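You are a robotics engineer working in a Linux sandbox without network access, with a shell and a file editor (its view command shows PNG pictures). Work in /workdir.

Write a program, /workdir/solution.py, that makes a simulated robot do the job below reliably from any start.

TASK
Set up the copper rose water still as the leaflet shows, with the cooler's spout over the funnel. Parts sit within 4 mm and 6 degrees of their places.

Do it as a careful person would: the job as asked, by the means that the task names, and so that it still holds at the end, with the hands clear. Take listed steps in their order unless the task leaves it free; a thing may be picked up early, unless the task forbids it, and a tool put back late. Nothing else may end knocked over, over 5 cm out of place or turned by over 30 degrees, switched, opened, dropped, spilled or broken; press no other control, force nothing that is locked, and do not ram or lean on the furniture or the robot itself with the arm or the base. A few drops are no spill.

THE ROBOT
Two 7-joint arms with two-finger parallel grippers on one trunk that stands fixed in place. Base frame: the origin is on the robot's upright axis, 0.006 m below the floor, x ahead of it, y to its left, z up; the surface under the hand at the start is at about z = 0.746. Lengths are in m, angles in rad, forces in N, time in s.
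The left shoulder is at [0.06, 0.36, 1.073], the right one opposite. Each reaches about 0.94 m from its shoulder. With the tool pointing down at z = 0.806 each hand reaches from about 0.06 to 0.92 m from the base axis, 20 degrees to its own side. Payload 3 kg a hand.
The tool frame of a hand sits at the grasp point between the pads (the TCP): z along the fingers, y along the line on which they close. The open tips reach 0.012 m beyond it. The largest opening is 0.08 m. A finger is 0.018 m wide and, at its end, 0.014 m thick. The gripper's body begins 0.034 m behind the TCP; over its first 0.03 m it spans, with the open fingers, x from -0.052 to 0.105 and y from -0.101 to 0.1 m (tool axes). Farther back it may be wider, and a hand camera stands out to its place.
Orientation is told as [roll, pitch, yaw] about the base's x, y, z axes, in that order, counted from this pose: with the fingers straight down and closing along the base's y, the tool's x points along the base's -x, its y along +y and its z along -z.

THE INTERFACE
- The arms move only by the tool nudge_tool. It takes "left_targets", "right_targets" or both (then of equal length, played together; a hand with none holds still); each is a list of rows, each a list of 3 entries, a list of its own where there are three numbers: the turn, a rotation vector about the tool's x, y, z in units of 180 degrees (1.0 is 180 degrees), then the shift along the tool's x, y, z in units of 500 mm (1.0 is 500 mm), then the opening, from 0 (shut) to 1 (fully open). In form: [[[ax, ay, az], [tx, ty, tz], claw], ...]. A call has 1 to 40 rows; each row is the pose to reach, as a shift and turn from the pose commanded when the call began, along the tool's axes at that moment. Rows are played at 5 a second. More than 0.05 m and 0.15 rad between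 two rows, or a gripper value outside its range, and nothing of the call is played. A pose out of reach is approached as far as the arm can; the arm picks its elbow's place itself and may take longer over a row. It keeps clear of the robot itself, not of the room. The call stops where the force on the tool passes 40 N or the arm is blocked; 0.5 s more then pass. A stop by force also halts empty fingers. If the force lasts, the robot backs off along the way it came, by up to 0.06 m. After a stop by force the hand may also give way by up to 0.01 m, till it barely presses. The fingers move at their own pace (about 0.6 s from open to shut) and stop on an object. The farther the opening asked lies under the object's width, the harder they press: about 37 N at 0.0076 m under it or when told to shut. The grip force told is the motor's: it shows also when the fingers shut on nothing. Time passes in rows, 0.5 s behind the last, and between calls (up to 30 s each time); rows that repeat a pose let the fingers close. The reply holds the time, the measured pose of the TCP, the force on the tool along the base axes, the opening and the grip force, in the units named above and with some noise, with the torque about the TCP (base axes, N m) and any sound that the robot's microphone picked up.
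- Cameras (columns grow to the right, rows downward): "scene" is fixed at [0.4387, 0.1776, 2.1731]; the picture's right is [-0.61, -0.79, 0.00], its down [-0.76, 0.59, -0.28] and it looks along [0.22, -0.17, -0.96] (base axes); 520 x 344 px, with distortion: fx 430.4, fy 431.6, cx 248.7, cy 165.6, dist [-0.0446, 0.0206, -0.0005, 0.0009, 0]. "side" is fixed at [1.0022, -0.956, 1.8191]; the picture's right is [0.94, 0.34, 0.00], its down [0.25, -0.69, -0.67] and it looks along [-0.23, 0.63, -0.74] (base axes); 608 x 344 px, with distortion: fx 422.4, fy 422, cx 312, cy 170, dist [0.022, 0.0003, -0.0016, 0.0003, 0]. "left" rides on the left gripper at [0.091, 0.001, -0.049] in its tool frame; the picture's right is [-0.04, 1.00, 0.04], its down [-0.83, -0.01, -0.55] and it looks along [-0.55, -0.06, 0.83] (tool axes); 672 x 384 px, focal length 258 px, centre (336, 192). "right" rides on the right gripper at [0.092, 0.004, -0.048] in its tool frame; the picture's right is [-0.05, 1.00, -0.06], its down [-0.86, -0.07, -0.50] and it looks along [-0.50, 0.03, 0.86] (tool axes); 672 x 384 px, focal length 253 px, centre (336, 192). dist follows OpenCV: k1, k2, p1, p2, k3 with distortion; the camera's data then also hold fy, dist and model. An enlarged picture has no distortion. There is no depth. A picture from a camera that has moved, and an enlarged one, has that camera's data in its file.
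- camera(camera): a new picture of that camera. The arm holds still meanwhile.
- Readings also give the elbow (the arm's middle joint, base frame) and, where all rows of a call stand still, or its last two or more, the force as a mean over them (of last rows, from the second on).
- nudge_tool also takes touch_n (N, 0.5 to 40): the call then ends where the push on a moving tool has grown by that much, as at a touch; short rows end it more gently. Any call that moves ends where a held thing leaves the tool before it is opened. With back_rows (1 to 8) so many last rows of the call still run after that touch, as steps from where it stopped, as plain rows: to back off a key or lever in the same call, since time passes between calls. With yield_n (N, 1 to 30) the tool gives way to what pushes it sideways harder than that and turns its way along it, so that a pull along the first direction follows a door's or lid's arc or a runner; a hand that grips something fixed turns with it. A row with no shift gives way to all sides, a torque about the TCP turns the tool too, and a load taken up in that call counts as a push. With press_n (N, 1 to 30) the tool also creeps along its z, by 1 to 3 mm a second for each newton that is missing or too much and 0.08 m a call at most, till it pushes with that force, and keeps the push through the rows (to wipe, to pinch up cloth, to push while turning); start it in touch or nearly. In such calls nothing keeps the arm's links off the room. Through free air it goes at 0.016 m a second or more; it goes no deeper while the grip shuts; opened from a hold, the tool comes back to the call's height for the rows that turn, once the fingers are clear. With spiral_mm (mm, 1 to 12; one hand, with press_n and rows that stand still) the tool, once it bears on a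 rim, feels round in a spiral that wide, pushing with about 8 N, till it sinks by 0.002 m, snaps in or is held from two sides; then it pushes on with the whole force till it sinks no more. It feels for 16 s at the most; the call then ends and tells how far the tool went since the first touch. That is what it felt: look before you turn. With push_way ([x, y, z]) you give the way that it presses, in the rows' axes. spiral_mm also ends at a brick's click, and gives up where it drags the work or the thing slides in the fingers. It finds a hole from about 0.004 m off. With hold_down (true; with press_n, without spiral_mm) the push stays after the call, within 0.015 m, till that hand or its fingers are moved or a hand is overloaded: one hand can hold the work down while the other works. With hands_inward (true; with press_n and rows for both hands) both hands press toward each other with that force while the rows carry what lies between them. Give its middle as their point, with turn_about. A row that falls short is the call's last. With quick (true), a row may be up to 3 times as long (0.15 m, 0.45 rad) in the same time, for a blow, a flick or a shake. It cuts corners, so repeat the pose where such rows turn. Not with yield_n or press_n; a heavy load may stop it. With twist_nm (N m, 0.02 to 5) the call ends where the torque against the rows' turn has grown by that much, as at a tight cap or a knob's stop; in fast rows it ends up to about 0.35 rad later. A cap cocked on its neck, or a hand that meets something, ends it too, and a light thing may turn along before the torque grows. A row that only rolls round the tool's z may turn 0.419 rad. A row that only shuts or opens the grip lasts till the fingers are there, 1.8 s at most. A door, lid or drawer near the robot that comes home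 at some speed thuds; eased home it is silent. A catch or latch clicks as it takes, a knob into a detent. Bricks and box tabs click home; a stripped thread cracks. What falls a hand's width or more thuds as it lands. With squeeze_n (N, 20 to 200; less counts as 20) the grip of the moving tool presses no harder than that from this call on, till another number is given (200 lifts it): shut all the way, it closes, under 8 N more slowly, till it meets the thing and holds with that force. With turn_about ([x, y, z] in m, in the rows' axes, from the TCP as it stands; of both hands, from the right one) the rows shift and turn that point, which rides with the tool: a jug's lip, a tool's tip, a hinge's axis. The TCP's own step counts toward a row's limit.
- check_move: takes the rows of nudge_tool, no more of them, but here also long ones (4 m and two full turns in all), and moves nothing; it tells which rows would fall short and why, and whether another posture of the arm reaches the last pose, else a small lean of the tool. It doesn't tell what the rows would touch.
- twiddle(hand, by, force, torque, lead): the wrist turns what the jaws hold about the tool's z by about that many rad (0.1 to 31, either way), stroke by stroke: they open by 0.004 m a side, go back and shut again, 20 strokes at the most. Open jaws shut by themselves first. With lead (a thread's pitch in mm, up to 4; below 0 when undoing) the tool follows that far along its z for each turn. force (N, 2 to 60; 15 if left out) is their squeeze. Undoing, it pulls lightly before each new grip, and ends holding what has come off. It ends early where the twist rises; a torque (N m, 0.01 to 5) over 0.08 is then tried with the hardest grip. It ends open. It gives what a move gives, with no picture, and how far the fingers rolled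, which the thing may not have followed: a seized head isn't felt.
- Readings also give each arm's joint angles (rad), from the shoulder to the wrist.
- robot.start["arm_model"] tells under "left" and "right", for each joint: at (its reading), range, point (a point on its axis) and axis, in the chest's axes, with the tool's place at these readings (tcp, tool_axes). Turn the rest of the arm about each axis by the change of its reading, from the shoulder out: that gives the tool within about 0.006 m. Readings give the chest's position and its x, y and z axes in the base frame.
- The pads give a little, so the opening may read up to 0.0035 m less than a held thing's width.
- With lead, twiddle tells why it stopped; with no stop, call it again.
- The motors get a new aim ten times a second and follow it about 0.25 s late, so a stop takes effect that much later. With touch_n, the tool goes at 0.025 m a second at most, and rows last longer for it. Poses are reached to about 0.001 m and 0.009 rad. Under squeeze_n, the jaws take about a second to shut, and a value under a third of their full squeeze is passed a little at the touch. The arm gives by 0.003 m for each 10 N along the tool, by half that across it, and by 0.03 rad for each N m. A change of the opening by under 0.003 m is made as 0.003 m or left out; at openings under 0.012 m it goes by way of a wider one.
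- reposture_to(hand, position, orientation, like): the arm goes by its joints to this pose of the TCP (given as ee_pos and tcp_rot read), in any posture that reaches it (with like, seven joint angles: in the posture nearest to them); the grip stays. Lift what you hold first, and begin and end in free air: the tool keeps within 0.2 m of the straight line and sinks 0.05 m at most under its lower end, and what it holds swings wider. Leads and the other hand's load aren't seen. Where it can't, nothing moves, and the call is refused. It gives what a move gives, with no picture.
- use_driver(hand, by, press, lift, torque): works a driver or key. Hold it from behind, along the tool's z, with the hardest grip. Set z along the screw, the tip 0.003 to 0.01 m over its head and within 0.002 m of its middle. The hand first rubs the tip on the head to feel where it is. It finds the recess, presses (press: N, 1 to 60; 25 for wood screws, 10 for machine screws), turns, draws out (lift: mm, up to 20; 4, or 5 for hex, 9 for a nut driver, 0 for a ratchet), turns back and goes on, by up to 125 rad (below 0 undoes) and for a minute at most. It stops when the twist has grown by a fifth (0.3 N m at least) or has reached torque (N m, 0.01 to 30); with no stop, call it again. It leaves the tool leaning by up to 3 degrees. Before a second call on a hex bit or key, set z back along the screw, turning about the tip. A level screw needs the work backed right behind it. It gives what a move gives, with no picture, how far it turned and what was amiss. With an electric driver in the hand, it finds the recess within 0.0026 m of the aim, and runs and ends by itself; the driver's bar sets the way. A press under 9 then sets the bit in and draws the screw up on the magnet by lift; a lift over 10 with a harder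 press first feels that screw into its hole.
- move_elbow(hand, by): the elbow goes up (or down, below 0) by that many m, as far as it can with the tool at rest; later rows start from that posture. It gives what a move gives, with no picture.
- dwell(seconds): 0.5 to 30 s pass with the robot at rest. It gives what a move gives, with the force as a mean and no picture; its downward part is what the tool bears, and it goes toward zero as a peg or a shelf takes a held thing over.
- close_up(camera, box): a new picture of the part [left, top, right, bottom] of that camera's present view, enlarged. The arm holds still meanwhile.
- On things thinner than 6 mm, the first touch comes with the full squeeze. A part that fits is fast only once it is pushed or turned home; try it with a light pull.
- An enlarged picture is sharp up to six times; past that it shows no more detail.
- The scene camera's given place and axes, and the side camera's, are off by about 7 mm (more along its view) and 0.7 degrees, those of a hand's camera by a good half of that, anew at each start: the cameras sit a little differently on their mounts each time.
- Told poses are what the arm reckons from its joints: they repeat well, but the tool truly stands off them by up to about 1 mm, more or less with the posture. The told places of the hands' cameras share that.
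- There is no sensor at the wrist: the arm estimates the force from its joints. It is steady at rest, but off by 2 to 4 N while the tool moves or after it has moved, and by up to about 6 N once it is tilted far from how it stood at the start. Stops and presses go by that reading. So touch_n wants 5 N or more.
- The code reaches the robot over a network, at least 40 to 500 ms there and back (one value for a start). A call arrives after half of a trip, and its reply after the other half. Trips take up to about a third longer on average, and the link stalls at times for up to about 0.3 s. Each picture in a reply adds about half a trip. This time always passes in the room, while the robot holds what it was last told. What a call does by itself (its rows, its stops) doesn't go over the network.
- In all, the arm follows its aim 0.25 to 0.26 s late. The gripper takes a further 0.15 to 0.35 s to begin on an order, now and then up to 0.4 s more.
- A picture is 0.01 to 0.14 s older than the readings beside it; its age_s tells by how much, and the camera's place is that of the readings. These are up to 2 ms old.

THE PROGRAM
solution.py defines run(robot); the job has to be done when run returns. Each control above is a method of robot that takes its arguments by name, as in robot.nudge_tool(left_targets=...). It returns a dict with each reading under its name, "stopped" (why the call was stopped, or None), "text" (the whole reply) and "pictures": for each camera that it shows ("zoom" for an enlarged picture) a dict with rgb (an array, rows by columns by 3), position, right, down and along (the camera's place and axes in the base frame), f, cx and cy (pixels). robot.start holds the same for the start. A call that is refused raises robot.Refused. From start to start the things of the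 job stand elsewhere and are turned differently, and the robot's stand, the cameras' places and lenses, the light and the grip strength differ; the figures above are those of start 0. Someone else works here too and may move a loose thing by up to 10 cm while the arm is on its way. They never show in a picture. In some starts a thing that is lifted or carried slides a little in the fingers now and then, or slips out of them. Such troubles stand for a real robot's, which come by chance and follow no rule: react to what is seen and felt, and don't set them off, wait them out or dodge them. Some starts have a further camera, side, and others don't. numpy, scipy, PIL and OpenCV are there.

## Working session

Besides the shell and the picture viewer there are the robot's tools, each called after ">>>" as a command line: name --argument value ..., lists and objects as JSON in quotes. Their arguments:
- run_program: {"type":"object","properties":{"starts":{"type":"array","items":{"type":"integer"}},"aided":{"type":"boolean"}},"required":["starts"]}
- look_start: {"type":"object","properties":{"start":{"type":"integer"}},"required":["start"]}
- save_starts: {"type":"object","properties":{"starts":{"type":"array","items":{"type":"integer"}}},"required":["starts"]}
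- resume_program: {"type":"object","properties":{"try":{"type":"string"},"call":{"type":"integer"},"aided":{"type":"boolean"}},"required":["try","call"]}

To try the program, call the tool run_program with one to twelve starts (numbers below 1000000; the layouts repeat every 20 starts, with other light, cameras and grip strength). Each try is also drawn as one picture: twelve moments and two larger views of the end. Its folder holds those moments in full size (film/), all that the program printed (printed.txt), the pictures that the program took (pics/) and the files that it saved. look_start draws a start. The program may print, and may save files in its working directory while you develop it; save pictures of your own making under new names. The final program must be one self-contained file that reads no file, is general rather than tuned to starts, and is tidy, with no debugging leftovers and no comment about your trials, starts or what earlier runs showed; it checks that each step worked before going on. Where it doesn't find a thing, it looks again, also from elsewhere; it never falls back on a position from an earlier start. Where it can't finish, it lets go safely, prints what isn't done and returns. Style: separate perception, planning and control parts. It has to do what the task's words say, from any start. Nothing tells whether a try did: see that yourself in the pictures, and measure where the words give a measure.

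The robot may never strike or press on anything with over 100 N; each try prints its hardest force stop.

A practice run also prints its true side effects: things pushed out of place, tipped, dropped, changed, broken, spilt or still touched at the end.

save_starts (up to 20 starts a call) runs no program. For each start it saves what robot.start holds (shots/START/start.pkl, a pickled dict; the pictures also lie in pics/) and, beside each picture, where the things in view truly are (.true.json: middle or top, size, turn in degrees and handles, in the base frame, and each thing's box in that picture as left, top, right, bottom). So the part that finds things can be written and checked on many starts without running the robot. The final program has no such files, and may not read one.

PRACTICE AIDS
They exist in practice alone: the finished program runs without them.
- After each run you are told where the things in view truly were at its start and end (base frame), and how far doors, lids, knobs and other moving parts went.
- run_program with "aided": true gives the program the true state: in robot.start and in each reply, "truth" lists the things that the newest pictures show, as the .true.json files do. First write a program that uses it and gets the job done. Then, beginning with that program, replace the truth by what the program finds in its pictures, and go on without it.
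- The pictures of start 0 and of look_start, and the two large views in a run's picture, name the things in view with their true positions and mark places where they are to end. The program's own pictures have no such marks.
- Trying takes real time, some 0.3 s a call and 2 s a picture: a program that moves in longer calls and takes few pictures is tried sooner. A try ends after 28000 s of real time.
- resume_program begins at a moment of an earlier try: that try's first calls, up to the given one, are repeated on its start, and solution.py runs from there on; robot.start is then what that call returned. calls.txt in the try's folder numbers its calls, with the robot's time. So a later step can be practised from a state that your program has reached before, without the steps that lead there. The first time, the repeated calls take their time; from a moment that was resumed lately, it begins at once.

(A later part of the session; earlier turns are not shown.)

```bash
cd /workdir && ls -la . src dev tools && wc -l src/*.py
```

```text
.:
total 44
drwxr-xr-x  9 agent agent 4096 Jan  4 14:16 .
drwxr-xr-x 22 root  root  4096 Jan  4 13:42 ..
drwxr-xr-x  3 agent agent 4096 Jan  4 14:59 dev
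drwxr-xr-x  2 agent agent 4096 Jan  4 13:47 pics
drwxr-xr-x 29 agent agent 4096 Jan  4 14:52 runs
drwxr-xr-x 22 agent agent 4096 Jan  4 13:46 shots
-rw-r--r--  1 agent agent 1203 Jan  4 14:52 solution.py
drwxr-xr-x  2 agent agent 4096 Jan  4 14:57 src
drwxr-xr-x  3 agent agent 4096 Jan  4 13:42 start0
drwxr-xr-x  2 agent agent 4096 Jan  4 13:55 tools

dev:
total 228
drwxr-xr-x 3 agent agent  4096 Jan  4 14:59 .
drwxr-xr-x 9 agent agent  4096 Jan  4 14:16 ..
-rw-r--r-- 1 agent agent   256 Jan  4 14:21 Mleft.npy
-rw-r--r-- 1 agent agent   256 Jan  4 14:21 Mright.npy
drwxr-xr-x 2 agent agent  4096 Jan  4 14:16 __pycache__
-rw-r--r-- 1 agent agent  4570 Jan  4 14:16 base.py
-rw-r--r-- 1 agent agent  1483 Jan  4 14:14 board.py
-rw-r--r-- 1 agent agent 14024 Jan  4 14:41 boards.pkl
-rw-r--r-- 1 agent agent  1818 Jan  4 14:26 cal2.py
-rw-r--r-- 1 agent agent   821 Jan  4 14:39 cal3.py
-rw-r--r-- 1 agent agent  2284 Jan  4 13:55 calib.py
-rw-r--r-- 1 agent agent  3404 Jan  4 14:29 core.py
-rw-r--r-- 1 agent agent  2014 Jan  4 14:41 det.py
-rw-r--r-- 1 agent agent  5177 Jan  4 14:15 dims.py
-rw-r--r-- 1 agent agent  2948 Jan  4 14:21 dims2.py
-rw-r--r-- 1 agent agent  3212 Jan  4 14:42 known0.pkl
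-rw-r--r-- 1 agent agent  3212 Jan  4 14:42 known1.pkl
-rw-r--r-- 1 agent agent  3212 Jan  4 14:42 known10.pkl
-rw-r--r-- 1 agent agent  3212 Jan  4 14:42 known11.pkl
-rw-r--r-- 1 agent agent  3212 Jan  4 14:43 known12.pkl
-rw-r--r-- 1 agent agent  3212 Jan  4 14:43 known13.pkl
-rw-r--r-- 1 agent agent  3212 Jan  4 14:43 known14.pkl
-rw-r--r-- 1 agent agent  3212 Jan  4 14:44 known15.pkl
-rw-r--r-- 1 agent agent  3212 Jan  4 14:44 known16.pkl
-rw-r--r-- 1 agent agent  3212 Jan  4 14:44 known17.pkl
-rw-r--r-- 1 agent agent  3212 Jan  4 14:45 known18.pkl
-rw-r--r-- 1 agent agent  3212 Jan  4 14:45 known19.pkl
-rw-r--r-- 1 agent agent  3212 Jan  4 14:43 known2.pkl
-rw-r--r-- 1 agent agent  3212 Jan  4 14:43 known3.pkl
-rw-r--r-- 1 agent agent  3212 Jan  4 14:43 known4.pkl
-rw-r--r-- 1 agent agent  3212 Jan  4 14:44 known5.pkl
-rw-r--r-- 1 agent agent  3212 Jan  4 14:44 known6.pkl
-rw-r--r-- 1 agent agent  3212 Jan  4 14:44 known7.pkl
-rw-r--r-- 1 agent agent  3212 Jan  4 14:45 known8.pkl
-rw-r--r-- 1 agent agent  3212 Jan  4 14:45 known9.pkl
-rw-r--r-- 1 agent agent  1667 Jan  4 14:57 plan.py
-rw-r--r-- 1 agent agent  4468 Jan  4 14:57 scene0.pkl
-rw-r--r-- 1 agent agent  4468 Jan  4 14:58 scene1.pkl
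-rw-r--r-- 1 agent agent  4468 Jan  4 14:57 scene10.pkl
-rw-r--r-- 1 agent agent  3743 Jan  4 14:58 scene11.pkl
-rw-r--r-- 1 agent agent  4468 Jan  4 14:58 scene2.pkl
-rw-r--r-- 1 agent agent  4468 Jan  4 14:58 scene3.pkl
-rw-r--r-- 1 agent agent  4468 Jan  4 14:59 scene4.pkl
-rw-r--r-- 1 agent agent  4281 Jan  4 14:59 scene5.pkl
-rw-r--r-- 1 agent agent   759 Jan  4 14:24 survey_run.py

src:
total 80
drwxr-xr-x 2 agent agent 4096 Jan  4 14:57 .
drwxr-xr-x 9 agent agent 4096 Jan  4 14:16 ..
-rw-r--r-- 1 agent agent 2109 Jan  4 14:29 00_head.py
-rw-r--r-- 1 agent agent 8858 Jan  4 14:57 10_solids.py
-rw-r--r-- 1 agent agent 6523 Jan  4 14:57 20_kit.py
-rw-r--r-- 1 agent agent 4463 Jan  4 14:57 25_robot.py
-rw-r--r-- 1 agent agent 8909 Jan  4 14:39 30_fit.py
-rw-r--r-- 1 agent agent 7269 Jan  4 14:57 40_search.py
-rw-r--r-- 1 agent agent 1762 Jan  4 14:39 45_calib.py
-rw-r--r-- 1 agent agent 3997 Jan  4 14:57 50_scene.py
-rw-r--r-- 1 agent agent 8644 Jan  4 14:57 60_plan.py

tools:
total 16
drwxr-xr-x 2 agent agent 4096 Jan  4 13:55 .
drwxr-xr-x 9 agent agent 4096 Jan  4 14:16 ..
-rw-r--r-- 1 agent agent  582 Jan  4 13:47 mont.py
-rw-r--r-- 1 agent agent  375 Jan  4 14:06 show.py
   79 src/00_head.py
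  208 src/10_solids.py
  107 src/20_kit.py
   92 src/25_robot.py
  175 src/30_fit.py
  133 src/40_search.py
   36 src/45_calib.py
   78 src/50_scene.py
  173 src/60_plan.py
 1081 total
```

```bash
cd /workdir && cat src/00_head.py src/10_solids.py src/20_kit.py
```

```text
"""Builds the copper rose water still from its loose parts, in the leaflet's order.

The file has four parts: models of the things, perception, planning and control.
Lengths are in metres, except in the tables of dimensions, which are in millimetres.
A pose is a 4 x 4 matrix in the robot's base frame.
"""
import itertools
from dataclasses import dataclass, field, replace
from functools import cached_property

import cv2
import numpy as np
from scipy import ndimage
from scipy.spatial.transform import Rotation

MM = 0.001
DEG = np.pi / 180
UP = np.array([0.0, 0.0, 1.0])


def frame(origin=(0, 0, 0), yaw=0.0):
    """The upright pose at origin, turned by yaw."""
    pose = np.eye(4)
    pose[:2, :2] = [[np.cos(yaw), -np.sin(yaw)], [np.sin(yaw), np.cos(yaw)]]
    pose[:3, 3] = origin
    return pose


def displaced(pose, shift, turn=None):
    """The pose shifted, and turned about its own origin, along the base axes."""
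    pose = pose.copy()
    pose[:3, 3] += shift
    if turn is not None:
        pose[:3, :3] = Rotation.from_rotvec(turn).as_matrix() @ pose[:3, :3]
    return pose


def inverse(pose):
    return np.linalg.inv(pose)


def carry(pose, points):
    """Points given in a pose's frame, in the base frame."""
    return np.asarray(points) @ pose[:3, :3].T + pose[:3, 3]


def norm(vectors):
    return np.linalg.norm(vectors, axis=-1)


def unit(vectors):
    return vectors / (norm(vectors)[..., None] + 1e-12)


def wrap(angle, period=2 * np.pi):
    return (angle + period / 2) % period - period / 2


def yaw_of(pose):
    return np.arctan2(pose[1, 0], pose[0, 0])


def tilt_of(pose):
    return np.arccos(np.clip(pose[2, 2], -1, 1))


def grid(*axes):
    """All combinations of the axes' values, one a row."""
    return np.stack(np.meshgrid(*axes, indexing="ij"), -1).reshape(-1, len(axes))


def ramp(value, zero, one):
    return np.clip((value - zero) / (one - zero), 0, 1)


def spread_over(reach, step):
    """Level shifts on a square grid round zero."""
    steps = np.arange(-round(reach / step), round(reach / step) + 1) * step
    return grid(steps, steps, [0.0])
# ======================================================================================
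# Models: solids
# ======================================================================================
# Each solid tells the edges that it shows to an eye (points, directions, and whether
# an edge is an outline rather than a crease) and how far points lie outside it.


def line_edge(start, end, step, outline):
    count = max(1, int(norm(end - start) / step + 0.37))
    share = (np.arange(count)[:, None] + 0.5) / count
    return (start + share * (end - start), np.tile(unit(end - start), (count, 1)),
            np.full(count, outline))


def circle_edge(centre, radius, step):
    count = max(10, int(2 * np.pi * radius / step))
    angle = (np.arange(count) + 0.5) * 2 * np.pi / count
    outward = np.stack([np.cos(angle), np.sin(angle), np.zeros(count)], 1)
    return centre + radius * outward, np.cross(UP, outward), outward


def joined(edges):
    return tuple(np.concatenate(column) for column in zip(*edges))


class Lathe:
    """A turned solid, given by its closed (radius, height) section, anticlockwise."""

    def __init__(self, section, at=(0, 0)):
        self.section = np.array(section, float) * MM
        self.at = np.array([*at, 0.0]) * MM
        radius = self.section[:, 0].max()
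        self.low = self.at + [-radius, -radius, self.section[:, 1].min()]
        self.high = self.at + [radius, radius, self.section[:, 1].max()]

    def edges(self, eye, step):
        sides = unit(np.roll(self.section, -1, 0) - self.section)
        toward = eye - self.at
        bearing, away = np.arctan2(toward[1], toward[0]), norm(toward[:2]) + 1e-9
        found = []
        for i, (radius, height) in enumerate(self.section):
            if radius == 0:
                continue
            points, along, outward = circle_edge(self.at + height * UP, radius, step)
            front = [np.sum((eye - points) * (dz * outward - dr * UP), 1) > 0
                     for dr, dz in (sides[i - 1], sides[i])]
            outline = front[0] != front[1]
            keep = outline | (front[0] & (sides[i - 1] @ sides[i] < 0.74))
            found.append((points[keep], along[keep], outline[keep]))
            dr, dz = sides[i]
            graze = (radius + dr / dz * (toward[2] - height)) / away if abs(dz) > 0.05 else 1
            if abs(graze) < 1:
                ends = self.section[[i, (i + 1) % len(sides)]]
                for angle in bearing + np.arccos(graze) * np.array([-1, 1]):
                    line = self.at + ends @ [[np.cos(angle), np.sin(angle), 0], UP]
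                    found.append(line_edge(*line, step, True))
        return joined(found)

    @cached_property
    def _distance_table(self):
        cell, rim = 0.2 * MM, 15
        corners = (self.section - [0, self.low[2]]) / cell + [0, rim]
        solid = np.zeros(corners.max(0).astype(int)[::-1] + rim, np.uint8)
        cv2.fillPoly(solid, [np.round(corners).astype(np.int32)], 1)
        table = ndimage.distance_transform_edt(1 - solid) - ndimage.distance_transform_edt(solid)
        return (table + solid) * cell, cell, rim

    def distance(self, points):
        table, cell, rim = self._distance_table
        column = np.hypot(points[..., 0] - self.at[0], points[..., 1] - self.at[1]) / cell
        row = (points[..., 2] - self.low[2]) / cell + rim
        i, j = np.clip(row, 0, table.shape[0] - 1), np.minimum(column, table.shape[1] - 1)
        near = table[(i + 0.5).astype(int), (j + 0.5).astype(int)]
        return np.copysign(np.hypot(near, np.hypot(row - i, column - j) * cell), near)


class Block:
    """A block with round holes (x, y, radius) in its top."""

    def __init__(self, low, high, holes=()):
        self.low, self.high = np.array(low, float) * MM, np.array(high, float) * MM
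        self.holes = np.array(holes, float) * MM

    def edges(self, eye, step):
        bounds = np.array([self.low, self.high])
        front = np.array([eye < self.low, eye > self.high])
        found = []
        for axis, i, j in itertools.product(range(3), (0, 1), (0, 1)):
            u, v = (axis + 1) % 3, (axis + 2) % 3
            if front[i, u] or front[j, v]:
                line = bounds.copy()
                line[:, u], line[:, v] = bounds[i, u], bounds[j, v]
                found.append(line_edge(*line, step, front[i, u] != front[j, v]))
        for x, y, radius in self.holes:
            points, along, _ = circle_edge(np.array([x, y, self.high[2]]), radius, step)
            found.append((points, along, np.ones(len(points), bool)))
        return joined(found)

    def distance(self, points):
        beyond = np.maximum(self.low - points, points - self.high)
        return norm(np.maximum(beyond, 0)) + np.minimum(beyond.max(-1), 0)


class Tube:
    """A round tube along a path of (x, z) points."""

    def __init__(self, path, radius):
        self.path = np.insert(np.array(path, float), 1, 0, axis=1) * MM
        self.radius = radius * MM
        self.low = self.path.min(0) - self.radius * (1 - UP)
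        self.high = self.path.max(0) + self.radius

    def edges(self, eye, step):
        found = []
        for start, end in zip(self.path, self.path[1:]):
            aside = self.radius * unit(np.cross(end - start, eye - start))
            found += [line_edge(start + s, end + s, step, True) for s in (aside, -aside)]
        return joined(found)

    def distance(self, points):
        gaps = []
        for start, run in zip(self.path, np.diff(self.path, axis=0)):
            share = np.clip((points - start) @ run / (run @ run), 0, 1)
            gaps.append(norm(points - start - share[..., None] * run))
        return np.min(gaps, 0) - self.radius


class Shape:
    """Solids that belong together. The origin is on the upright axis, at the foot.

    The shape looks alike when turned by its period; a round one has none.
    """

    def __init__(self, *solids, colour="warm", period=0):
        self.solids, self.colour, self.period = solids, colour, period * DEG
        self.low = np.min([solid.low for solid in solids], 0)
        self.high = np.max([solid.high for solid in solids], 0)

    def edges(self, eye, step):
        return joined(solid.edges(eye, step) for solid in self.solids)

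    def hides(self, points, eye):
        """Which of the points the shape hides from the eye."""
        hidden = np.zeros(len(points), bool)
        ray = unit(eye - points) + 1e-12
        for solid in self.solids:
            cuts = np.array([(solid.low - points) / ray, (solid.high - points) / ray])
            enter, leave = np.maximum(cuts.min(0).max(1), 0), cuts.max(0).min(1)
            test = np.flatnonzero((leave > enter + 0.3 * MM) & ~hidden)
            depth = enter[test, None] + (leave - enter)[test, None] * np.linspace(0, 1, 48) ** 1.4
            walk = points[test, None] + depth[..., None] * ray[test, None]
            hidden[test] = (solid.distance(walk) < -0.3 * MM).any(1)
        return hidden

    def distance(self, points):
        return np.min([solid.distance(points) for solid in self.solids], 0)

    @cached_property
    def filling(self):
        """Points in the shape, ordered so that any first few are spread all over it."""
        points = grid(*(np.linspace(a + MM, b - MM, min(int((b - a) / (1.8 * MM)), 61))
                        for a, b in zip(self.low, self.high)))
        points = points[self.distance(points) <= 0]
        chosen, gaps = [], np.full(len(points), np.inf)
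        for _ in range(120):
            chosen.append(points[gaps.argmax()])
            gaps = np.minimum(gaps, norm(points - chosen[-1]))
        return np.array(chosen)


@dataclass(frozen=True, eq=False)
class Body:
    """A shape at a pose and a scale."""
    shape: Shape
    pose: np.ndarray
    scale: float = 1.0

    def at(self, pose):
        return replace(self, pose=pose)

    def outer(self, points):
        return carry(self.pose, np.asarray(points) * self.scale)

    def inner(self, points):
        return (points - self.pose[:3, 3]) @ self.pose[:3, :3] / self.scale

    def distance(self, points):
        return self.shape.distance(self.inner(points)) * self.scale

    @property
    def origin(self):
        return self.pose[:3, 3]

    @property
    def corners(self):
        return self.outer(grid(*zip(self.shape.low, self.shape.high)))

    @property
    def middle(self):
        return self.outer((self.shape.low + self.shape.high) / 2)

    def visible_edges(self, eye, step, others=()):
        """The edges that an eye sees past the other bodies, in the shape's frame."""
        edges = self.shape.edges(self.inner(eye), step)
        for body in (self, *others):
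            hidden = body.shape.hides(body.inner(self.outer(edges[0])), body.inner(eye))
            edges = tuple(column[~hidden] for column in edges)
        return edges
# ======================================================================================
# Models: the kit. All of it shares one scale, which is measured on the board.
# ======================================================================================

LEG_PLACES = [(52 * np.cos(a * DEG), 52 * np.sin(a * DEG)) for a in (90, 210, 330)]
PILLAR_X, PHIAL_X, SOCKET_X = 125, 188, 43.6

BOARD = Shape(
    Block((-75, -70, -22), (220, 70, 0), [(*p, 6) for p in LEG_PLACES] + [(PILLAR_X, 0, 10.1)]),
    Lathe([(24.8, 0), (28.7, 0), (28.7, 7), (26.2, 7), (24.8, 5.6)]),
    Lathe([(17.8, 0), (21.7, 0), (21.7, 7), (19.2, 7), (17.8, 5.6)], (PHIAL_X, 0)), period=360)
BURNER = Shape(Lathe([(0, 0), (22, 0), (24, 2), (24, 20), (20, 24), (8, 24), (8, 32), (7, 33),
                      (3, 33), (3, 39.5), (0, 39.5)]), colour="brass")
LEG = Shape(Lathe([(0, 0), (4.7, 0), (5.9, 1.2), (5.9, 82), (4, 82), (4, 90), (2, 94), (0, 94)]),
            colour="dark")
RING = Shape(Lathe([(35.7, 0), (45.5, 0), (45.5, 9.6), (36.8, 9.6), (35.7, 8.5)]),
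             *(Lathe([(4.7, 0), (10, 0), (10, 9.6), (5.9, 9.6), (4.7, 8.4)], place)
               for place in LEG_PLACES), colour="dark", period=120)
BOILER = Shape(Lathe([(0, 0), (31, 0), (35, 4), (35, 12), (42, 12), (44.7, 17.3), (44.7, 40),
                      (29.2, 59), (29.2, 71.8), (27, 71.8), (25.5, 70.3), (25.5, 59), (40, 40),
                      (40, 14), (0, 14)]))
PLATE = Shape(Lathe([(0, 0), (21.8, 0), (23.8, 2), (23.8, 10), (2.9, 10), (2.9, 56), (6.4, 56),
                     (6.4, 70), (4.4, 72), (0, 72)]), colour="brass")
COLUMN = Shape(Lathe([(19.6, 0), (23.3, 0), (24.8, 1.5), (24.8, 12), (29.3, 12), (29.3, 62),
                      (26.6, 62), (25.3, 60.7), (25.3, 21.2), (19.6, 21.2)]))
PETALS = Shape(Lathe([(0, 0), (22.2, 0), (24.2, 2), (24.2, 25), (22.7, 25), (22.7, 21.4),
                      (3, 21.4), (3, 38), (6.5, 38), (6.5, 52), (4.5, 54), (0, 54)]), colour="other")
DOME = Shape(Lathe([(20.7, 0), (23.3, 0), (24.8, 1.5), (24.8, 12), (28.8, 12), (32.4, 25),
                    (30.2, 31.7), (10, 50), (10, 64), (7.4, 64), (5.4, 62), (5.4, 50), (0, 50),
                    (0, 42), (20.7, 31)]))
PILLAR = Shape(Lathe([(0, 0), (8, 0), (10, 2), (10, 16), (19.9, 16), (19.9, 111), (18.9, 112),
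                      (5, 112), (5, 120.5), (3.5, 122), (0, 122)]))
PHIAL = Shape(Lathe([(0, 0), (14.8, 0), (16.8, 2), (16.8, 43), (10, 52.5), (10, 62), (6.1, 62),
                     (6.1, 42), (0, 42)]), colour="blue")
FUNNEL = Shape(Lathe([(0, 0), (3.5, 0), (5, 1.5), (5, 13), (9, 13), (9, 16), (18.8, 28),
                      (18.8, 36), (15.7, 36), (5.4, 17), (0, 17)]), colour="other")
COOLER = Shape(Lathe([(0, 0), (29.7, 0), (30.7, 1), (30.7, 75), (28, 75), (26.7, 73.7), (26.7, 14),
                      (0, 14)]),
               Tube([(29, 20.5), (59.5, 17.1), (62.6, 13.6), (62.6, 5)], 2.9), period=360)
COIL = Shape(Lathe([(0, 0), (24.2, 0), (25.4, 3), (25.4, 47), (22.8, 49.1), (20.2, 47), (20.2, 2),
                    (7, 2), (7, 71), (10, 71), (10, 85), (7.4, 85), (5.4, 83), (5.4, 71), (0, 71)]))
THERMOMETER = Shape(Lathe([(0, 0), (1.4, 0), (2.4, 1), (2.4, 19), (13.8, 19), (14.7, 19.9),
                           (14.7, 29.2), (13.8, 30.1), (0, 30.1)]), colour="other")
PIPE = Shape(Lathe([(0, 73), (6.9, 73), (6.9, 99), (4.4, 99), (2.9, 97.5), (2.9, 80), (0, 80)],
                   (SOCKET_X, 0)),
             Tube([(0, 41), (0, 74.5), (3.5, 80.5), (10.8, 82.6), (117.3, 48.7), (123.1, 42.8),
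                   (PILLAR_X, 37), (PILLAR_X, 1)], 4.7), period=360)

LEG_RACK = Shape(Block((-65, -25, 0), (65, 25, 25)), period=180)
SMALL_PARTS_RACK = Shape(Block((-100, -30, 0), (100, 30, 23.5)), period=180)
PIPE_RACK = Shape(Block((-22.5, -30, -4), (147.5, 30, 14)), Block((-17, -17, 14), (17, 17, 54)))
RACKED_PIPE = Shape(*PIPE.solids, *PIPE_RACK.solids, period=360)
LEAFLET = Shape(Block((4, -193, -4), (288, 193, 0)), Block((12, -186, -1), (93, 186, 0)),
                Block((173, -186, -1), (254, 186, 0)))
LEAFLET_LEAN = 61 * DEG
TABLE = Shape(Block((0, -600, -30), (700, 600, 0)))
WALLS = Shape(Block((-130, 670, 0), (800, 900, 1000)), Block((700, -900, 0), (900, 900, 1000)))


@dataclass(frozen=True)
class Joint:
    """A point of a part that belongs on a point of its host."""
    host: str
    on_host: tuple
    on_part: tuple = (0, 0, 0)


@dataclass(frozen=True)
class Step:
    """A part and how it is put in place."""
    name: str
    shape: Shape
    joints: tuple
    depth: float             # how far it goes into or over its hosts
    width: float             # its width where it is gripped
    lowest: float            # how far down it the fingertips may come
    grip_x: float = 0        # where the gripped place lies, from its axis
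    from_inside: bool = False
    stands: bool = True      # whether it can be stood on the table


LEGS = ("first leg", "second leg", "third leg")
STEPS = (
    Step("burner", BURNER, (Joint("board", (0, 0, 0)),), 7, 48, 8.5),
    *(Step(name, LEG, (Joint("board", (*place, -16)),), 16, 11.8, 62, stands=False)
      for name, place in zip(LEGS, LEG_PLACES)),
    Step("ring", RING, tuple(Joint(name, (0, 0, 82), (*place, 0))
                             for name, place in zip(LEGS, LEG_PLACES)),
         12, 71.4, 2, from_inside=True),
    Step("boiler", BOILER, (Joint("ring", (0, 0, -2.4)),), 12, 58.4, 60),
    Step("sieve plate", PLATE, (Joint("boiler", (0, 0, 14)),), 58, 12.8, 60),
    Step("column", COLUMN, (Joint("boiler", (0, 0, 59.8)),), 12, 58.6, 44),
    Step("petal sieve", PETALS, (Joint("column", (0, 0, 21.2)),), 41, 13, 42.5),
    Step("dome", DOME, (Joint("column", (0, 0, 50)),), 12, 20, 51),
    Step("phial", PHIAL, (Joint("board", (PHIAL_X, 0, 0)),), 7, 33.6, 29),
    Step("pillar", PILLAR, (Joint("board", (PILLAR_X, 0, -16)),), 16, 39.8, 92, stands=False),
    Step("funnel", FUNNEL, (Joint("phial", (0, 0, 49)),), 13, 37.6, 23, stands=False),
    Step("cooler", COOLER, (Joint("pillar", (0, 0, 112)),), 10, 61.4, 55),
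    Step("coil", COIL, (Joint("cooler", (0, 0, 14)),), 61, 20, 69),
    Step("pipe", PIPE, (Joint("dome", (0, 0, 50), (0, 0, 41)),
                        Joint("coil", (0, 0, 73), (PILLAR_X, 0, 1))),
         14, 13.8, 86, grip_x=SOCKET_X, stands=False),
    Step("thermometer", THERMOMETER, (Joint("pipe", (SOCKET_X, 0, 80)),), 19, 29.4, 21,
         stands=False),
)
RACK_SLOTS = {"pillar": (-65, 0, 7), "funnel": (5, 0, 11), "thermometer": (70, 0, 5)}
LEG_SLOTS = ((-45, 0, 4), (0, 0, 4), (45, 0, 4))
```

```bash
cd /workdir && cat src/25_robot.py src/30_fit.py
```

```text
# ======================================================================================
# Models: the robot
# ======================================================================================

SIDES = {"left": 1, "right": -1}
FULL_OPENING = 0.08
POINTING_DOWN = np.diag([-1.0, 1.0, -1.0])
FINGER = Shape(Block((-9.3, 0, -5), (9.3, 14, 11)), Block((-10, 5, -22), (10, 21, -5)),
               Block((-10.5, 10, -38), (10.5, 27, -22)))
OPEN_FINGERTIPS = Shape(*(Block((-9.3, min(ys), -4.7), (9.3, max(ys), 9.7))
                          for ys in ((40.4, 49), (49, 54), (-40.4, -49), (-49, -54))))


def tool_poses(values):
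    """Tool poses from rows of x, y, z, roll, pitch and yaw."""
    values = np.atleast_2d(values)
    poses = np.tile(np.eye(4), (len(values), 1, 1))
    poses[:, :3, :3] = Rotation.from_euler("xyz", values[:, 3:]).as_matrix() @ POINTING_DOWN
    poses[:, :3, 3] = values[:, :3]
    return poses


def fingers(tool, width):
    return [Body(FINGER, tool @ frame(yaw=yaw) @ frame((0, width / 2, 0))) for yaw in (0, np.pi)]


def hand_balls(width):
    """Balls (x, y, z, radius) that cover the hand; all but the fingertips have a margin."""
    finger = np.vstack([grid([-7.3, 0, 7.3], [2, 12], [10, -2], [2]),
                        [[0, 7, 4, 7], [0, 13, -15, 11], [0, 18, -29, 13]]])
    finger[:, 1] += width / 2 / MM
    body = [grid([-11, 11], np.linspace(-92, 92, 11), [-48], [15]),
            grid([0], np.linspace(-72, 72, 5), [-82], [38]), grid([-41], [-8, 8], [-62, -80], [17]),
            [[91, 0, -49, 25], [70, 0, -65, 12], [50, 0, -75, 12]],
            grid([0], [0], [-130, -170, -210, -250], [56])]
    return np.vstack([finger, finger * [1, -1, 1, 1], *body]) * MM


class Linkage:
    """Where an arm's links stand for given tool poses, with the elbow kept up."""
    UPPER_ARM, FOREARM, WRIST_OFFSET, HAND = 0.3266, 0.3928, 0.088, 0.207
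    LONGEST = 0.703
    ROLL_MIDDLE, ROLL_RANGE = -0.785, 2.65

    def __init__(self, side, start):
        self.sign = SIDES[side]
        self.shoulder = np.add(start["chest position"], start["arm_model"][side]["point"][0])

    def joints(self, poses):
        """The elbow, the wrist, and the direction from the wrist to the tool's axis."""
        axis = poses[:, :3, 2]
        flange, elbow = poses[:, :3, 3] - self.HAND * axis, self.shoulder
        for _ in range(3):
            offset = unit(np.cross(np.cross(axis, flange - elbow), axis))
            wrist = flange - self.WRIST_OFFSET * offset
            span, way = norm(wrist - self.shoulder)[:, None], unit(wrist - self.shoulder)
            out = np.minimum((span ** 2 + self.UPPER_ARM ** 2 - self.FOREARM ** 2) / (2 * span),
                             self.UPPER_ARM)
            rise = np.sqrt(self.UPPER_ARM ** 2 - out ** 2)
            elbow = self.shoulder + out * way + rise * unit(UP - way * way[:, 2:])
        return elbow, wrist, offset

    def spare_reach(self, poses):
        return self.LONGEST - norm(self.joints(poses)[1] - self.shoulder)

    def spare_turn(self, poses):
        """How far the wrist's joints are from their stops and from lining up."""
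        elbow, wrist, offset = self.joints(poses)
        along_x, along_y, _ = np.einsum("ni,nij->jn", offset, poses[:, :3, :3])
        roll = self.sign * np.arctan2(-along_y, -along_x)
        bend = np.arccos(np.sum(unit(wrist - elbow) * poses[:, :3, 2], 1))
        return np.minimum(self.ROLL_RANGE - abs(wrap(roll - self.ROLL_MIDDLE)), bend - 0.5)

    def within_reach(self, poses):
        """The poses, drawn in toward the shoulder as far as need be."""
        poses = poses.copy()
        for _ in range(4):
            inward = unit((self.shoulder - poses[:, :3, 3]) * (1 - UP))
            poses[:, :3, 3] += inward * np.maximum(-self.spare_reach(poses), 0)[:, None]
        return poses

    def forearm_balls(self, poses):
        elbow, wrist, _ = self.joints(poses)
        shares = np.linspace(0, 0.75, 6)[:, None]
        return wrist[:, None] + shares * (elbow - wrist)[:, None], np.full(6, 0.085)

    def values(self, pose):
        """A pose as x, y, z, roll, pitch and the yaw that lies within the wrist's range."""
        angles = Rotation.from_matrix(pose[:3, :3] @ POINTING_DOWN).as_euler("xyz")
        way = pose[:3, 3] - self.shoulder
        middle = np.arctan2(way[1], way[0]) + self.sign * self.ROLL_MIDDLE
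        return np.array([*pose[:3, 3], *angles[:2], middle + wrap(angles[2] - middle)])
# ======================================================================================
# Perception: pictures, and fitting models to their edges
# ======================================================================================


class View:
    """A picture with its camera's pose (x right, y down, z ahead)."""
    DIRECTIONS = 12
    BLACK = 40
    TONES = np.array([[1 / 3, 1.5, 0.5], [1 / 3, -1.5, 0.5], [1 / 3, 0, -1]], np.float32)

    def __init__(self, picture, mount=np.eye(4), screens=()):
        axes = np.stack([picture["right"], picture["down"], picture["along"]], 1)
        self.told = frame(picture["position"])
        self.told[:3, :3] = Rotation.from_matrix(axes).as_matrix()
        self.pose = self.told @ mount
        self.rgb = np.ascontiguousarray(picture["rgb"], np.uint8)
        self.size = np.array(self.rgb.shape[1::-1])
        self.focal = picture["f"]
        self.centre = np.array([picture["cx"], picture["cy"]]) - 0.5
        self.screens = tuple(screens)
        self._responses = {}

    @property
    def eye(self):
        return self.pose[:3, 3]

    def project(self, points, pose=None):
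        pose = self.pose if pose is None else pose
        local = (points - pose[:3, 3]) @ pose[:3, :3]
        return self.centre + self.focal * local[..., :2] / np.maximum(local[..., 2:], 1e-3)

    def shows(self, pixels, margin=2):
        return np.all((pixels >= margin) & (pixels <= self.size - 1 - margin), -1)

    def pixel_size(self, point):
        """How long a pixel is at the point's depth."""
        return max((point - self.eye) @ self.pose[:3, 2], 0.03) / self.focal

    @cached_property
    def smooth(self):
        return cv2.GaussianBlur(self.rgb.astype(np.float32), (0, 0), 0.7) + self.BLACK

    @cached_property
    def unscreened(self):
        """1 where the picture shows the room, 0 where the hand or its load may hide it."""
        mask = np.zeros(self.rgb.shape[:2], np.uint8)
        for body in self.screens:
            for solid in body.shape.solids:
                corners = self.project(body.outer(grid(*zip(solid.low, solid.high))))
                cv2.fillConvexPoly(mask, cv2.convexHull(corners.astype(np.int32)), 1)
        return np.pad(1 - cv2.dilate(mask, np.ones((21, 21)))[1:-1, 1:-1], 1)

    def lookup(self, points):
        """The row and column at which each point shows, held within the picture."""
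        pixels = np.clip(self.project(points) + 0.5, 0, self.size - 1).astype(int)
        return pixels[..., 1], pixels[..., 0]

    def response(self, slack):
        """For each direction, how clearly an edge passes within slack pixels (0 to 1)."""
        if slack not in self._responses:
            tones = cv2.GaussianBlur(np.log(self.smooth) @ self.TONES, (0, 0), 0.3 + 0.3 * slack)
            dx, dy = (cv2.Sobel(tones, -1, *order, scale=1 / 8) for order in ((1, 0), (0, 1)))
            cos, sin = (dx * dx - dy * dy).sum(2), (2 * dx * dy).sum(2)
            power = np.hypot(cos, sin) + 1e-12
            clarity = power / (power + (0.04 / (1 + 0.25 * slack)) ** 2)
            spread = cv2.getStructuringElement(cv2.MORPH_ELLIPSE, (2 * slack + 1,) * 2)
            maps = []
            for angle in np.arange(self.DIRECTIONS, dtype=np.float32) * 2 * np.pi / self.DIRECTIONS:
                agree = np.maximum(cos * np.cos(angle) + sin * np.sin(angle), 0) / power
                maps.append(cv2.GaussianBlur(cv2.dilate(clarity * agree ** 4, spread),
                                             (0, 0), 0.3 + 0.5 * slack))
            self._responses[slack] = np.array(maps, np.float16)
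        return self._responses[slack]

    def trace(self, body, step, others=()):
        """A body's visible edges: points of its shape, pixels, normals and outline flags."""
        points, along, outline = body.visible_edges(self.eye, step, (*self.screens, *others))
        pixels = self.project(body.outer(points))
        run = self.project(body.outer(points + 0.1 * MM * along)) - pixels
        return points, pixels, unit(run[:, ::-1] * [1, -1]), outline


class EdgeMatch:
    """A body's edge points in one view, each with the picture's edges that pass near it."""

    def __init__(self, view, body, reach, others=()):
        self.view, self.pixel = view, view.pixel_size(body.middle)
        span = int(reach / self.pixel) + 4
        traced = view.trace(body, np.clip(5 * self.pixel, MM, 4 * MM), others)
        keep = view.shows(traced[1], 4)
        self.points, self.pixels, self.normals, self.outline = (c[keep] for c in traced)
        self.offsets = self.strengths = np.zeros((0, 1))
        if keep.any():
            self._find_edges(span)

    def _find_edges(self, span):
        steps = np.arange(-span - 2, span + 3)
        across = self.pixels[:, None] + steps[:, None] * self.normals[:, None]
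        beside = self.normals[:, None, ::-1] * [1, -1]
        profile = np.mean([cv2.remap(self.view.smooth, (across + k * beside).astype(np.float32),
                                     None, cv2.INTER_LINEAR, borderMode=cv2.BORDER_REPLICATE)
                           for k in (-2, -1, 0, 1, 2)], 0)
        rise, level = (profile[:, 2:] - profile[:, :-2]) / 2, profile[:, 2:-2]
        before, here, after = (norm(slope / level @ View.TONES)
                               for slope in (rise[:, :-2], rise[:, 1:-1], rise[:, 2:]))
        peaks = np.where((here > before) & (here >= after) & (here > 0.010), here, 0)
        place = steps[2:-2] + 0.5 * (before - after) / np.minimum(before - 2 * here + after, -1e-9)
        best = np.argsort(-peaks, 1)[:, :6]
        peaks = np.take_along_axis(peaks, best, 1)
        self.strengths = peaks ** 2 / (peaks ** 2 + 0.022 ** 2)
        self.offsets = np.where(peaks > 0, np.take_along_axis(place, best, 1), 1e3)

    def shift(self, body, camera=None):
        """How far each point has moved along its normal, in pixels."""
        moved = self.view.project(body.outer(self.points), camera) - self.pixels
        return np.sum(moved * self.normals, 1)

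    def nearest(self, shift, tolerance):
        """For each point, the way to its likeliest edge in pixels, and the trust in it."""
        gaps = self.offsets - shift[:, None]
        trust = self.strengths * np.exp(-0.5 * (gaps / max(tolerance / self.pixel, 0.9)) ** 2)
        rows, best = np.arange(len(gaps)), trust.argmax(1)
        return gaps[rows, best], trust[rows, best]


def fit_edges(views, model, spread, reach, others=()):
    """Finds the parameters with which a model's edges lie on those of the pictures.

    model(parameters, view) gives a body and the camera's pose; spread tells how far each
    parameter may be from zero. Returns the parameters, their standard errors, and the
    share of the outline that was found.
    """
    spread = np.asarray(spread, float)
    free = np.diag(spread)[spread > 0]
    values, normal, found = np.zeros(len(free)), np.eye(len(free)), []
    for tolerance in np.geomspace(max(reach / 2, 0.4 * MM), 0.25 * MM, 4):
        matches = [EdgeMatch(view, _as_seen(view, *model(values @ free, view)), 3 * tolerance,
                             others) for view in views]
        for _ in range(6):
            normal, pull, found = np.eye(len(free)), -values, []
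            for match in matches:
                shifts = [match.shift(*model((values + nudge) @ free, match.view))
                          for nudge in (0, *0.01 * np.eye(len(free)))]
                slopes = (np.array(shifts[1:]) - shifts[0]) / 0.01
                gaps, trust = match.nearest(shifts[0], tolerance)
                weight = trust * np.where(match.outline, 1, 0.4)
                weight /= max(tolerance / match.pixel, 1.0) ** 2 * 4
                normal += (slopes * weight) @ slopes.T
                pull = pull + slopes @ (weight * gaps)
                found.append(match.nearest(shifts[0], 0.5 * MM)[1][match.outline])
            values = values + np.linalg.solve(normal, pull)
    found = np.concatenate(found)
    errors = np.sqrt(np.diag(np.linalg.inv(normal))) @ free
    return values @ free, errors, found.sum() / max(len(found), 20)


def _as_seen(view, body, camera):
    """The body that looks in the view as the given one would look from the given camera."""
    return body.at(view.pose @ inverse(camera) @ body.pose)


def fit_body(views, body, shift, turn, reach=2 * MM, others=(), pivot=None):
    """Refines a body's pose; shift and turn tell how far off it may be along a pivot's axes.

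    Returns the body and the share of its outline that was found.
    """
    pivot = frame(body.origin) if pivot is None else pivot
    local = inverse(pivot) @ body.pose

    def model(values, view):
        return body.at(pivot @ displaced(np.eye(4), values[:3], values[3:]) @ local), view.pose

    values, _, quality = fit_edges(views, model, [*shift, *turn], reach, others)
    return model(values, views[0])[0], quality
```

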